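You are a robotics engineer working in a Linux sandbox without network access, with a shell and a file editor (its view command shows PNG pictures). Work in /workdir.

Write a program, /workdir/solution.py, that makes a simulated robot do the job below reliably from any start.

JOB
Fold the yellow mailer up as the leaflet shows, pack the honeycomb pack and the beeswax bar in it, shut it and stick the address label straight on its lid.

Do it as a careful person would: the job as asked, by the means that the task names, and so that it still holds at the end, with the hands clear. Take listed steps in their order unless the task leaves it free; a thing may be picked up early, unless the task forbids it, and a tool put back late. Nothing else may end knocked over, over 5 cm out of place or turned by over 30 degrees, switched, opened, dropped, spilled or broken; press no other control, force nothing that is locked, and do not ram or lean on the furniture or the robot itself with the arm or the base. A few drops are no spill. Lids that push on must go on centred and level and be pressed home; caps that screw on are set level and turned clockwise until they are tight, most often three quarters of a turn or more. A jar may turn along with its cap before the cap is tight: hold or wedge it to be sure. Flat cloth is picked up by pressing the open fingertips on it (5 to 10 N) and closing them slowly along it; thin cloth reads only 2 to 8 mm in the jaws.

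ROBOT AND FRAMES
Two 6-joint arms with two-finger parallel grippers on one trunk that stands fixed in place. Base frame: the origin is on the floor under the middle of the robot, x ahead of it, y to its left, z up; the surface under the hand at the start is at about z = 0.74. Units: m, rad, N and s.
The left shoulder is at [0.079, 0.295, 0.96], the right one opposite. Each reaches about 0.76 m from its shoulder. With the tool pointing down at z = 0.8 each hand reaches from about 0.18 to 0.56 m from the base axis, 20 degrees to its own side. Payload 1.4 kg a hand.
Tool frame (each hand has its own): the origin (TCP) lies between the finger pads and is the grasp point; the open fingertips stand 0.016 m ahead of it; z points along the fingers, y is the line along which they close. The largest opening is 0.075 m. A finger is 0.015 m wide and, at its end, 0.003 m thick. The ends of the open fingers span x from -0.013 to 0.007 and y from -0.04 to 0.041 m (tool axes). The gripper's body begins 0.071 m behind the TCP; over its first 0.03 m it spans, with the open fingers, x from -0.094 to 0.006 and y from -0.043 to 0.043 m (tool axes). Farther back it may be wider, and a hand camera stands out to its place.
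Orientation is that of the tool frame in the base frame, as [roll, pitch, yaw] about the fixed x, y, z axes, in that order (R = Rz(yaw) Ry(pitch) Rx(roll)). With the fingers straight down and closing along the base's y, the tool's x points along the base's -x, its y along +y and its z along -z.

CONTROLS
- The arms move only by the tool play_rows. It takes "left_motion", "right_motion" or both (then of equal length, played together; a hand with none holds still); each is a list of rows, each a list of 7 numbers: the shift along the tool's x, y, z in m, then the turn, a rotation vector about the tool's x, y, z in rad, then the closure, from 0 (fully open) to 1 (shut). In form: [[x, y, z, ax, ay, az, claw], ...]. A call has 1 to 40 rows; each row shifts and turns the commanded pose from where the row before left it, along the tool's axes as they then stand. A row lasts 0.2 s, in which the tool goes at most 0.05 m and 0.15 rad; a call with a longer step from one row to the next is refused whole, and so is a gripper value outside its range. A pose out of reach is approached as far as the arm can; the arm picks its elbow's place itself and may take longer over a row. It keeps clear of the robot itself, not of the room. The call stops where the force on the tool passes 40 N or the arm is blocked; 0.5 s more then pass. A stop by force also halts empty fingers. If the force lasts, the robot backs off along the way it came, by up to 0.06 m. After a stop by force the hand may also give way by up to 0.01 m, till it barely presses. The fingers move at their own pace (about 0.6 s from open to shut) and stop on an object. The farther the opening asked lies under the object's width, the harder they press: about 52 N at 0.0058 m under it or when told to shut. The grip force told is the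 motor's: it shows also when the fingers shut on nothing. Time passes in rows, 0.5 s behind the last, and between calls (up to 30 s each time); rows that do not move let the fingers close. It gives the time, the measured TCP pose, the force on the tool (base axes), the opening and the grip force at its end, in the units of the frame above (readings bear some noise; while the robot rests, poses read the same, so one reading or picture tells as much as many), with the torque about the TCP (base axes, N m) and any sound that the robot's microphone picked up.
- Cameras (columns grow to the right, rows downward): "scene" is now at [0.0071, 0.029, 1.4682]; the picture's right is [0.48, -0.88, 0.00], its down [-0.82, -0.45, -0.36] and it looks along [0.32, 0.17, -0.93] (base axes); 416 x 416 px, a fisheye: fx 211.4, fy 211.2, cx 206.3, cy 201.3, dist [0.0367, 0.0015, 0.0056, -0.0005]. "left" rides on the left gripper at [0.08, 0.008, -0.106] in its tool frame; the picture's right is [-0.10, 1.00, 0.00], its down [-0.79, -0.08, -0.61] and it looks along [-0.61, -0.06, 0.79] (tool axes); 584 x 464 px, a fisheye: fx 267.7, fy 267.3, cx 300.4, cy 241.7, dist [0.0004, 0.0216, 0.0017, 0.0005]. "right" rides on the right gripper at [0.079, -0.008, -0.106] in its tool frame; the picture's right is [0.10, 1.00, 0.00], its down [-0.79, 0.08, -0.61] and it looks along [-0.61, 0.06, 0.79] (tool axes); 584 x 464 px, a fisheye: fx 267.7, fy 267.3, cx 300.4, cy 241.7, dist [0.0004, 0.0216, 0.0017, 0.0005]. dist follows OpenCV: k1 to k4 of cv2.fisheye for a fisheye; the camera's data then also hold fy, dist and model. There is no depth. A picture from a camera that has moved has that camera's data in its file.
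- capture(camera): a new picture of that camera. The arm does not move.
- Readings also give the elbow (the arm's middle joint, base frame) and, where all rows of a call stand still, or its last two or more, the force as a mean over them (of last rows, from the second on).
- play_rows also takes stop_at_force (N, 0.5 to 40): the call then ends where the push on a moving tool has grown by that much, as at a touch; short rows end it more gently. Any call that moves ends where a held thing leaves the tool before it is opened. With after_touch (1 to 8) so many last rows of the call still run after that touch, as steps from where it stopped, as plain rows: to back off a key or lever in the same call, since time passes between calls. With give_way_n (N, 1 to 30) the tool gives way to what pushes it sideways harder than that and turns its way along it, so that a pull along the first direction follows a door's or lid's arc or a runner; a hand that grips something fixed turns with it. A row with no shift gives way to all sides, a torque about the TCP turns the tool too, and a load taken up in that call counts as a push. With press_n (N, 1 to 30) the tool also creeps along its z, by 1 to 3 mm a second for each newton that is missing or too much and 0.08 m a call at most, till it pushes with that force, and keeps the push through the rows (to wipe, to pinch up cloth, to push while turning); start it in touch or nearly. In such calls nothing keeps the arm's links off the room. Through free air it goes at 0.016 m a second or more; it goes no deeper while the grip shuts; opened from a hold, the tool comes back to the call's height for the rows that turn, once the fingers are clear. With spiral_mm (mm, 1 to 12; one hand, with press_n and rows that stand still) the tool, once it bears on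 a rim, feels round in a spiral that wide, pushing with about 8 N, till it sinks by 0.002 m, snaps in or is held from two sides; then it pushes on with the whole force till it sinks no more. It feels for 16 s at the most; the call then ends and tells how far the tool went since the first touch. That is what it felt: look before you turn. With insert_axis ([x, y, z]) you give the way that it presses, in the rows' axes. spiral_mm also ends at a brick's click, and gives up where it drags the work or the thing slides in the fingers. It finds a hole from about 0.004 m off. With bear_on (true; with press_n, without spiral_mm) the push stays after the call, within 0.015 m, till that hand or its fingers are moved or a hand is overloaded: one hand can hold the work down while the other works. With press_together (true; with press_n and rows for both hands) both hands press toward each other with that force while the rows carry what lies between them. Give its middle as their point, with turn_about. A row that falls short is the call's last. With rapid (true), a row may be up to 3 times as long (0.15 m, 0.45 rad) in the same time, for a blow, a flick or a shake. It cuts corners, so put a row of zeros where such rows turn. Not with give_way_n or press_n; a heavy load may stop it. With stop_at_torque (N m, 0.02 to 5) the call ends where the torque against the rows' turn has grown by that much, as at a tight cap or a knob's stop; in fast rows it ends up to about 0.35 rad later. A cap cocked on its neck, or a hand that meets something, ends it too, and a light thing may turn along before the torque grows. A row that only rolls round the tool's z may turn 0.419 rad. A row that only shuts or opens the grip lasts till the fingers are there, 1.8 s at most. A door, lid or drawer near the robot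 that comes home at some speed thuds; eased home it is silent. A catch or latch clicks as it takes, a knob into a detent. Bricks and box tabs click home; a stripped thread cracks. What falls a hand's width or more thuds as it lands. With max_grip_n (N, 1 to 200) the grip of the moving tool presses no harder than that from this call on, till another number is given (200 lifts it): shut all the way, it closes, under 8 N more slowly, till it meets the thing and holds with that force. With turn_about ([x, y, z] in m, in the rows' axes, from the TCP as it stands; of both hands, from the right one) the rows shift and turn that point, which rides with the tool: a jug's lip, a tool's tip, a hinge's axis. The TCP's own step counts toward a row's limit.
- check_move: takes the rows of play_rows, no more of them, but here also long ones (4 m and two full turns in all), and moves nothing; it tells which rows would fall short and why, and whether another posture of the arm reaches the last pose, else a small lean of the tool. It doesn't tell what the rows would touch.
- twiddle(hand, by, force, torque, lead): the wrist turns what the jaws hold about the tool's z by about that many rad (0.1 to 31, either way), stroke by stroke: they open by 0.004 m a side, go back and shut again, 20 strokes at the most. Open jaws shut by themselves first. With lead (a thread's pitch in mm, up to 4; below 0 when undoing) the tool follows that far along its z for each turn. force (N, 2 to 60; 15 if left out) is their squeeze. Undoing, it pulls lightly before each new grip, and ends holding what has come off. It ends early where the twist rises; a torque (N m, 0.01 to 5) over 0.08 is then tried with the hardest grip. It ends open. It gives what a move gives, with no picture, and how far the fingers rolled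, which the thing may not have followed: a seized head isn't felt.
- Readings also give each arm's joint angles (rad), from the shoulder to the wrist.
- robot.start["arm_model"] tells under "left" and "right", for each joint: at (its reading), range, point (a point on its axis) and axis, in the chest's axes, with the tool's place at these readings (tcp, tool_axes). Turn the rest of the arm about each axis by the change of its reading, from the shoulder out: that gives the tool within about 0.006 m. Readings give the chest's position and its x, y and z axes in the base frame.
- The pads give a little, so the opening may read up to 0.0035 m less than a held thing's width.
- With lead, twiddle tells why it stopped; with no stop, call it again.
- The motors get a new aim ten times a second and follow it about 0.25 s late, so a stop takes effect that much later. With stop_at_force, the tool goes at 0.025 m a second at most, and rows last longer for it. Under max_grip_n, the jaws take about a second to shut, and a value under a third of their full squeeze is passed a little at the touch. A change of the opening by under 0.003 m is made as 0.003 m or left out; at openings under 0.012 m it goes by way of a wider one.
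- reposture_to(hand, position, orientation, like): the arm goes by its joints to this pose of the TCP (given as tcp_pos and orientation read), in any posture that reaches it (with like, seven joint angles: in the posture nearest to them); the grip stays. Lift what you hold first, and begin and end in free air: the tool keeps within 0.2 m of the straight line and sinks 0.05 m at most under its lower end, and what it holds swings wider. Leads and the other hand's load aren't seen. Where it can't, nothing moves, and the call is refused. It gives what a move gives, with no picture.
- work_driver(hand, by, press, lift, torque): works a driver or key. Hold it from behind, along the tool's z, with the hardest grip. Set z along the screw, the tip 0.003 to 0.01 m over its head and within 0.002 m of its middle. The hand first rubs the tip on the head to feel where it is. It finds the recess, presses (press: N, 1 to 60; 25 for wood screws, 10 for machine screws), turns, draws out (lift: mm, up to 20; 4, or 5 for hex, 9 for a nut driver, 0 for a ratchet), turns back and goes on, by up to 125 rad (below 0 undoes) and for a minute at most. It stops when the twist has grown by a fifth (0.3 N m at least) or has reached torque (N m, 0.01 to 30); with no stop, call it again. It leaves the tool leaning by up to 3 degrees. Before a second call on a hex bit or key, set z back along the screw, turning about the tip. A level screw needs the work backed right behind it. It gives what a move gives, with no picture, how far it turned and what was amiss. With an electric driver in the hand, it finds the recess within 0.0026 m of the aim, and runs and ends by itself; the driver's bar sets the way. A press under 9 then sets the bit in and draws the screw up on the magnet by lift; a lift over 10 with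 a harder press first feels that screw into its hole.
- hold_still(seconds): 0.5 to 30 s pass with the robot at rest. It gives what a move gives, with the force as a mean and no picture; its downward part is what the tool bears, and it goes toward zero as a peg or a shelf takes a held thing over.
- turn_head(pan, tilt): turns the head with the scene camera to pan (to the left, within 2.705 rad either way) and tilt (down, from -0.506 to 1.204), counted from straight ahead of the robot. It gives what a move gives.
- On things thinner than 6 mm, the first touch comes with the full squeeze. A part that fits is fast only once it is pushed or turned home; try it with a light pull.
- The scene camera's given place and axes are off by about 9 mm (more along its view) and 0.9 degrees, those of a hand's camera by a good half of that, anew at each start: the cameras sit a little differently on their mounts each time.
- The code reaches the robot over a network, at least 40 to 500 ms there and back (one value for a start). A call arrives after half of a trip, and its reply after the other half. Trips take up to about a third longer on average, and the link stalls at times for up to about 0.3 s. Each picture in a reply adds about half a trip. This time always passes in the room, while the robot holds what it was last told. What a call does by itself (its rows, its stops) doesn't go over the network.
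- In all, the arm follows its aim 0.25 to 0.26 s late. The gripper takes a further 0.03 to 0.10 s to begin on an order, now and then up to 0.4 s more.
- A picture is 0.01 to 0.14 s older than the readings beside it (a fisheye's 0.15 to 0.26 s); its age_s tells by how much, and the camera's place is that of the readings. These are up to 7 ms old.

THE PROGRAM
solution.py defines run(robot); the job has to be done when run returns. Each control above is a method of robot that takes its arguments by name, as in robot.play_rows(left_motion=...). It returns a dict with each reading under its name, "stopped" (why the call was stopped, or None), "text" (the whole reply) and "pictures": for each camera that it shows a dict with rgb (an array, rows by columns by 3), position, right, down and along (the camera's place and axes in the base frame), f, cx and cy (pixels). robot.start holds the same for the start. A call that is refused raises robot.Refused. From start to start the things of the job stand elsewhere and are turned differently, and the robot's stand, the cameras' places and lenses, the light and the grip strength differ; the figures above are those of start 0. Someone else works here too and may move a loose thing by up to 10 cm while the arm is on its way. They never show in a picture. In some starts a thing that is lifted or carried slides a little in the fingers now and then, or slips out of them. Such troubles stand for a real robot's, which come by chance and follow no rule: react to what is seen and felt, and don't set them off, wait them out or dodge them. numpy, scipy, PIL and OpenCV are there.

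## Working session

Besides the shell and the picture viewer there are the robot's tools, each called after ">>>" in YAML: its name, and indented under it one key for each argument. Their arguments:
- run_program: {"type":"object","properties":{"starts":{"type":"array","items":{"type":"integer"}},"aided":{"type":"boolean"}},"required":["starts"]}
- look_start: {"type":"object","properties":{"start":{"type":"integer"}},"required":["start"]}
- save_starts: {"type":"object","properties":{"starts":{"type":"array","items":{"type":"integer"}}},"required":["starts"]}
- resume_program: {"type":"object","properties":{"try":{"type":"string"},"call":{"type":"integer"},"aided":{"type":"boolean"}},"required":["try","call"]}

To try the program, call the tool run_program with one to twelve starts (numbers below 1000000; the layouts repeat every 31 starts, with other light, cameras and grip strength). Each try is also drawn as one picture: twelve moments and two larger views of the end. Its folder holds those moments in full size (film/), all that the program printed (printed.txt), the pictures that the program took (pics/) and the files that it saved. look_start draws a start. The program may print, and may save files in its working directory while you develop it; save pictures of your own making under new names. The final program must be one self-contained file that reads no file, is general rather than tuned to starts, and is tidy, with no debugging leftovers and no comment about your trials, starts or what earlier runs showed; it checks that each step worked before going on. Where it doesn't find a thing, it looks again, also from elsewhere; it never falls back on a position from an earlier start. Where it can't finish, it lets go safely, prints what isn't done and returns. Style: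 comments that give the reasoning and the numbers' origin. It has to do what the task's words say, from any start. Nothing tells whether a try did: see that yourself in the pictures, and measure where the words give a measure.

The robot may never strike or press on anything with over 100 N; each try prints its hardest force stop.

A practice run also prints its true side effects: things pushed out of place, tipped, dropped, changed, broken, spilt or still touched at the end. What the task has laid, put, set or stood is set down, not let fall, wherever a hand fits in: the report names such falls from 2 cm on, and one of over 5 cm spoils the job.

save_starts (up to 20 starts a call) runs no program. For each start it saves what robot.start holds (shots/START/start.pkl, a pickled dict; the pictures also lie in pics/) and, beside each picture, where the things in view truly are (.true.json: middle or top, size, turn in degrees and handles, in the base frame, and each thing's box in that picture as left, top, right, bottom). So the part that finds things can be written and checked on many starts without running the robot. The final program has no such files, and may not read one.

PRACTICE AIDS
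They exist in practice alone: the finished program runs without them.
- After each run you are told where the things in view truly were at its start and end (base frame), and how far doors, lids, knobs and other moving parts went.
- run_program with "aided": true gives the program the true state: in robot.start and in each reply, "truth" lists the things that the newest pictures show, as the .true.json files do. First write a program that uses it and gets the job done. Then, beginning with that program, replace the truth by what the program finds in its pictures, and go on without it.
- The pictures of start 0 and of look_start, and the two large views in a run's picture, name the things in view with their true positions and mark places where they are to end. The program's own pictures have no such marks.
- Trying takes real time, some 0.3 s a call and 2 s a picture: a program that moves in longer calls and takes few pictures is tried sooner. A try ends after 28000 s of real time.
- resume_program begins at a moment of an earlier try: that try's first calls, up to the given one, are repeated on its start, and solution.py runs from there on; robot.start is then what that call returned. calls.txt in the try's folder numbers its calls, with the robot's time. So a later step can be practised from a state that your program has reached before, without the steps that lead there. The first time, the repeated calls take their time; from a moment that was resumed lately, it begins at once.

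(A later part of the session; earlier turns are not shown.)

```bash
cd /workdir; ls dev runs | head -150; wc -l dev/*.py
```

```text
dev:
base0.py
cal0.py
cal1.py
dry.py
dry2.py
e.py
e_label_exp.py
e_main.py
e_stages.py
e_survey.py
fit0.py
kfit.py
kfit2.py
last.sh
lg.sh
lib.py
mk.py
mk.sh
old
p_box.py
p_core.py
p_job.py
p_ops.py
p_plan.py
p_run.py
p_see.py
p_work.py
t_cal.py
t_edge.py
t_plan.py
t_reach.py
t_station.py
util.py
view.py
x_dev.py

runs:
002_start1
004_start5
005_start5
006_start23
007_start23
008_start23
009_start23
010_start23
011_start23
012_start23
013_start23
014_start23
015_start23
016_start23
017_start23
018_start23
019_start23
020_start23
021_start23
022_start23
023_start23
024_start23
025_start23
026_start23
027_start23
028_start23
029_start23
030_start23
031_start23
032_start23
033_start23
034_start23
035_start23
036_start23
037_start23
038_start23
039_start23
040_start23
041_start23
042_start23
043_start23
044_start23
045_start23
046_start23
047_start23
048_start23
049_start14
049_start3
049_start8
050_start19
050_start23
050_start5
050_start6
051_start5
052_start6
053_start5
054_start5
055_start5
056_start5
057_start5
058_start5
    31 dev/base0.py
    49 dev/cal0.py
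    13 dev/cal1.py
    40 dev/dry.py
    23 dev/dry2.py
    16 dev/e.py
    79 dev/e_label_exp.py
    18 dev/e_main.py
    79 dev/e_stages.py
    32 dev/e_survey.py
    72 dev/fit0.py
    17 dev/kfit.py
    15 dev/kfit2.py
    13 dev/lib.py
    12 dev/mk.py
   112 dev/p_box.py
   318 dev/p_core.py
   760 dev/p_job.py
   898 dev/p_ops.py
    94 dev/p_plan.py
    13 dev/p_run.py
   244 dev/p_see.py
   265 dev/p_work.py
    40 dev/t_cal.py
    14 dev/t_edge.py
    23 dev/t_plan.py
    25 dev/t_reach.py
    17 dev/t_station.py
    45 dev/util.py
    89 dev/view.py
   132 dev/x_dev.py
  3598 total
```

```bash
cd /workdir/dev; cat p_core.py
```

```text
import itertools
import re
from functools import partial

import cv2
import numpy as np
from scipy.spatial import ConvexHull, cKDTree
from scipy.spatial.transform import Rotation
from scipy.stats import qmc

HANDS = ("left", "right")
TABLE = 0.74
X, Y, UP = np.eye(3)


def unit(v):
    v = np.asarray(v, float)
    return v / np.linalg.norm(v)


def rot(v):
    """Rotation matrix of a rotation vector (Rodrigues)."""
    return cv2.Rodrigues(np.asarray(v, float))[0]


def rotvec(R):
    return Rotation.from_matrix(R).as_rotvec()


def rx(deg):
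    return rot([np.radians(deg), 0, 0])


def ry(deg):
    return rot([0, np.radians(deg), 0])


def rz(deg):
    return rot([0, 0, np.radians(deg)])


def cross(a, b):
    return np.array([a[1] * b[2] - a[2] * b[1], a[2] * b[0] - a[0] * b[2], a[0] * b[1] - a[1] * b[0]])


DOWN = np.diag([-1.0, 1.0, -1.0])
TIP = np.array([0.0, 0.0, 0.016])
JOINTS = [0, 1, 3, 4, 5, 6]
STIFFNESS = np.array([250, 300, 250, 12, 12, 9.0])


def skin(corners, spacing):
    """Points all over the convex hull of some corners, about spacing apart."""
    corners, points = np.array(corners, float), []
    for a, b, c in corners[ConvexHull(corners).simplices]:
        n = int(max(np.linalg.norm(b - a), np.linalg.norm(c - a), np.linalg.norm(c - b)) / spacing) + 1
        points += [a + (b - a) * i / n + (c - a) * j / n for i in range(n + 1) for j in range(n + 1 - i)]
    points = np.array(points)
    return points[np.unique(np.round(points / spacing), axis=0, return_index=True)[1]]


def block(xs, ys, zs):
    return np.array([[x, y, z] for x in xs for y in ys for z in zs], float)


def tube(a, b, radius, rings):
    u = unit(cross(b - a, [0.3, 0.5, 0.8]))
    v = cross(unit(b - a), u)
    turn = np.arange(10)[:, None] * np.pi / 5
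    return (np.linspace(a, b, rings)[:, None] + radius * (np.cos(turn) * u + np.sin(turn) * v)).reshape(-1, 3)


# The hand's shape in tool axes. A finger is a triangular blade: straight on the camera's side, sloping by 45 degrees on
# the other, 3 mm thick at its end. Behind it come the gripper's body, its motor and the camera on a stalk.
BLADE = np.r_[skin(np.r_[block((6, -6), (0, 3), (16,)), block((6,), (0, 22), (-55,)), block((-60,), (0, 24), (-35, -55))], 6),
              skin(np.r_[block((6,), (0, 22), (-55, -71)), block((-60,), (0, 24), (-35,)), block((-100,), (0, 28), (-45, -71))], 10)] / 1000
PALM = np.r_[skin(block((-94, 6), (-43, 43), (-101, -71)), 12), tube(np.array([-44, 0, -101]), np.array([-44, 0, -200]), 33, 7),
             tube(np.array([-10, 0, -100]), np.array([80, 0, -122]), 12, 8), skin(block((68, 98), (-22, 22), (-136, -104)), 10)] / 1000


class Arm:
    """One arm's kinematics, as read and as it truly stands."""

    load = np.zeros((0, 3))

    def __init__(self, name, start):
        m = start["arm_model"][name]
        self.name = name
        chest = np.array(start["chest position"])
        self.at = np.array(m["at"])[JOINTS]
        self.range = np.array(m["range"])[JOINTS]
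        self.point = np.array(m["point"])[JOINTS] + chest
        self.axis = np.array([unit(m["axis"][j]) for j in JOINTS])
        self.tcp = np.array(m["tcp"]) + chest
        self.tool = Rotation.from_matrix(np.array(m["tool_axes"]).T).as_matrix()
        # errors: 6 joint offsets, foot turn and shift, camera mount turn and shift
        self.err = np.zeros(18)
        self.aim = None
        self.miss = 0.0  # dev
        self.read(start)
        self.sync()
        self.q_home = self.q

    def read(self, reply):
        n = self.name
        self.q = np.array(reply[n + "_joint angles"])[JOINTS]
        self.p = np.array(reply[n + "_tcp_pos"])
        self.R = Rotation.from_euler("xyz", reply[n + "_orientation"]).as_matrix()
        self.force = np.array(reply.get(n + "_mean force", reply[n + "_wrist_force"]))
        self.width = reply[n + "_grip_width"]

    def sync(self):
        self.cmd = (self.p, self.R)
        self.aim = Aim(*self.pose(), self.aim.claw if self.aim else 0.0)
        self.q_goal = self.q

    def chain(self, q):
        R, t = np.eye(3), np.zeros(3)
        axes, points = [], []
        for j in range(6):
            a, p = R @ self.axis[j], R @ self.point[j] + t
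            axes.append(a)
            points.append(p)
            Q = rot(a * (q[j] - self.at[j]))
            R, t = Q @ R, Q @ (t - p) + p
        return R @ self.tcp + t, R @ self.tool, np.array(axes), np.array(points)

    def true_chain(self, q, err=None):
        err = self.err if err is None else err
        p, R, axes, points = self.chain(q + err[:6])
        F, foot = rot(err[6:9]), self.point[0]
        return F @ (p - foot) + foot + err[9:12], F @ R, axes @ F.T, (points - foot) @ F.T + foot + err[9:12]

    def exact_q(self):
        """Joint angles refined by the pose reading, which has more digits."""
        p, R, axes, points = self.chain(self.q)
        J = np.vstack([np.cross(axes, p - points).T, axes.T * 0.1])
        e = np.r_[self.p - p, rotvec(self.R @ R.T) * 0.1]
        return self.q + np.linalg.solve(J.T @ J + 1e-4 * np.eye(6), J.T @ e)

    def pose(self):
        """True place of the shut fingertips and the tool's axes."""
        p, R = self.true_chain(self.exact_q())[:2]
        return p + R @ TIP, R

    def solve(self, tip, R, q):
        """Joint angles for a true pose, and how far they miss it."""
        p = tip - R @ TIP
        for _ in range(40):
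            pq, Rq, axes, points = self.true_chain(q)
            e = np.r_[p - pq, rotvec(R @ Rq.T) * 0.2]
            miss = np.linalg.norm(e)
            if miss < 2e-5:
                break
            J = np.vstack([np.cross(axes, pq - points).T, axes.T * 0.2])
            step = np.linalg.solve(J.T @ J + 1e-5 * np.eye(6), J.T @ e)
            step *= min(1.0, 0.4 / np.abs(step).max())
            new = np.clip(q + step, self.range[:, 0] + 0.01, self.range[:, 1] - 0.01)
            if np.abs(new - q).max() < 1e-5:
                break
            q = new
        return q, miss

    def posture(self, aim):
        """The joint angles for an aim; None unless there is room to spare at the joints and the elbow is not yet straight."""
        # the fourth joint lies about 0.25 m behind the fingertips, which rules most poses out at once
        if np.linalg.norm(aim.tip() + aim.R @ [-0.044, 0, -0.256] - self.point[1]) > 0.55:
            return None
        q, miss = self.solve(aim.tip(), aim.R, self.q_home)
        points = self.chain(q)[3]
        spare = np.minimum(q - self.range[:, 0], self.range[:, 1] - q).min()
        return q if miss < 1e-3 and spare > 0.08 and np.linalg.norm(points[3] - points[1]) < 0.497 else None

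    def aim_at(self, q, claw):
        p, R = self.true_chain(q)[:2]
        return Aim(p + R @ TIP, R, claw)

    def shape(self, q, claw):
        """Points on the hand, the wrist and the forearm."""
        p, R, axes, at = self.true_chain(q)
        finger = BLADE + [0, 0.0375 * (1 - claw), 0]
        return np.r_[np.r_[finger, finger * [1, -1, 1], PALM, self.load] @ R.T + p, tube(at[3] - 0.038 * axes[3], at[3] + 0.038 * axes[3], 0.033, 5),
                     tube(at[4] - 0.07 * axes[4], at[4] + 0.02 * axes[4], 0.03, 6), tube(at[3], at[2] + 0.04 * UP, 0.03, 14)]

    def sweep(self, aims):
        return np.vstack([self.shape(self.solve(aim.tip(), aim.R, self.q_home)[0], aim.claw) for aim in aims])

    def row(self, aim):
        """The row that takes the commanded pose to an aim."""
        self.q_goal, miss = self.solve(aim.tip(), aim.R, self.q_goal)
        self.miss = max(self.miss, miss)  # dev
        axes, points = self.true_chain(self.q_goal)[2:]
        p, R = self.chain(self.q_goal + (np.cross(axes, aim.p - points) @ aim.push + axes @ aim.twist) / STIFFNESS)[:2]
        p0, R0 = self.cmd
        shift, turn = R0.T @ (p - p0), rotvec(R0.T @ R)
        # a row that would be too long is cut to the limit; the next one makes up for it
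        part = 1 / max(1, np.linalg.norm(shift) / 0.0495, np.linalg.norm(turn) / 0.149)
        self.cmd, self.aim = (p0 + R0 @ shift * part, R0 @ rot(turn * part)), aim
        return [float(v) for v in np.r_[shift * part, turn * part, aim.claw]]

    def where(self):
        """True place of the tool point that the last aim was about."""
        tip, R = self.pose()
        return tip + R @ (self.aim.at - TIP)


class Aim:
    """Where a point of the tool (at) is to be, the tool's axes, the closure and the force it is to exert."""

    twist = np.zeros(3)

    def __init__(self, p, R, claw, at=TIP, push=(0, 0, 0), twist=(0, 0, 0)):
        self.p, self.R, self.claw = np.asarray(p, float), R, float(claw)
        self.at, self.push, self.twist = np.asarray(at, float), np.asarray(push, float), np.asarray(twist, float)

    def tip(self):
        return self.p + self.R @ (TIP - self.at)

    def but(self, shift=0.0, **changes):
        values = dict(p=self.p + shift, R=self.R, claw=self.claw, at=self.at, push=self.push, twist=self.twist)
        return Aim(**{**values, **changes})

    def turned(self, point, Q):
        return self.but(p=point + Q @ (self.p - point), R=Q @ self.R)

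    def toward(self, other, t):
        p = self.p + self.R @ (other.at - self.at)
        R = self.R @ rot(rotvec(self.R.T @ other.R) * t)
        return Aim(p + (other.p - p) * t, R, other.claw, other.at, self.push + (other.push - self.push) * t,
                   self.twist + (other.twist - self.twist) * t)


class Rig:
    def __init__(self, robot):
        self.robot = robot
        self.reply, self.clicks = robot.start, 0
        self.arms = {h: Arm(h, robot.start) for h in HANDS}

    def note(self, reply):
        self.reply = reply
        self.clicks += (reply.get("heard") or "").count("click")
        for arm in self.arms.values():
            arm.read(reply)
        return reply

    def anchor(self, hand):
        """Rows are relative; an absolute order to stay put tells what the commanded pose is."""
        arm = self.arms[hand]
        p, R = arm.p, arm.R
        try:
            self.note(self.robot.reposture_to(hand=hand, position=p.tolist(), like=list(self.reply[hand + "_joint angles"]),
                                              orientation=Rotation.from_matrix(R).as_euler("xyz").tolist()))
        except self.robot.Refused:
            pass
        arm.sync()
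        arm.cmd = (p, R)

    def move(self, paths, step=0.035, turn=0.12, rest=0, tries=3, **options):
        """paths: {hand: [Aim, ...]}, equally long, with straight lines between. Tells whether all was played."""
        steps = {hand: [] for hand in paths}
        for goals in zip(*paths.values()):
            starts = [(steps[hand] or [self.arms[hand].aim])[-1] for hand in paths]
            n = max(max(1, np.linalg.norm(b.tip() - a.tip()) / step, np.linalg.norm(rotvec(a.R.T @ b.R)) / turn, np.linalg.norm(b.push - a.push) / 3)
                    for a, b in zip(starts, goals))
            for hand, a, b in zip(paths, starts, goals):
                steps[hand] += [a.toward(b, t) for t in np.linspace(0, 1, int(np.ceil(n - 1e-6)) + 1)[1:]]
        steps = {hand: aims + aims[-1:] * rest for hand, aims in steps.items()}
        count = len(steps[hand])
        for first in range(0, count, 40):
            rows = {hand + "_motion": [self.arms[hand].row(aim) for aim in aims[first:first + 40]] for hand, aims in steps.items()}
            self.misses(paths)  # dev
            reply = self.note(self.robot.play_rows(**rows, **options))
            if reply["stopped"] or "out of reach" in reply["text"]:
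                print("stopped:", reply["stopped"], [l for l in reply["text"].split("\n") if "out of reach" in l])  # dev
                # a stop voids the commands of both arms, so a hand that was holding has to bear on again
                resting = {hand: [arm.aim] for hand, arm in self.arms.items() if hand not in paths}
                for hand in HANDS:
                    self.anchor(hand)
                if resting and tries:
                    self.move(resting, tries=0)
                # card that springs off a finger counts as a thing lost; only a blocked moving hand is a reason to give up
                row = re.search(r"row (\d+) \((\w+) hand", reply["stopped"] or "")
                if not tries or not row or (row[2] in paths and "left the tool" not in reply["stopped"]):
                    return False
                left = {hand: aims[first + int(row[1]) - 1:] for hand, aims in steps.items()}
                return self.move(left, step, turn, 0, tries - 1, **options)
        return True

    def go(self, hand, *path, **options):
        return self.move({hand: path}, **options)

    def wait(self, seconds):
        self.note(self.robot.hold_still(seconds=seconds))


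def tool(jaws, camera, lean=0.0, pitch=0.0):
    """Tool axes: fingers down, closing along jaws, the camera on the given side; the tips are then swung
    away from the camera by pitch and toward jaws by lean (degrees)."""
    x = cross(UP, jaws)
    x = unit(x) * np.sign(x @ camera)
    R = np.c_[x, cross(-UP, x), -UP]
    return rot(cross(-UP, unit(jaws)) * np.radians(lean)) @ rot(cross(UP, x) * np.radians(pitch)) @ R


def fingertip(R, toward, opening):
    """The tool point at the gripping face's end, on the finger that lies toward this direction. It is the corner
    on the camera's side, which is lowest when the tips swing away from the camera."""
    return TIP + [0.006, np.sign(R[:, 1] @ toward) * opening / 2000, 0]


def corner(R):
    """The lowest corner of the shut fingertips."""
    return TIP + [0.006, -0.003 * np.sign(R[2, 1]), 0]


def claw(opening):
    """The closure for an opening in mm."""
    return 1 - opening / 75
```

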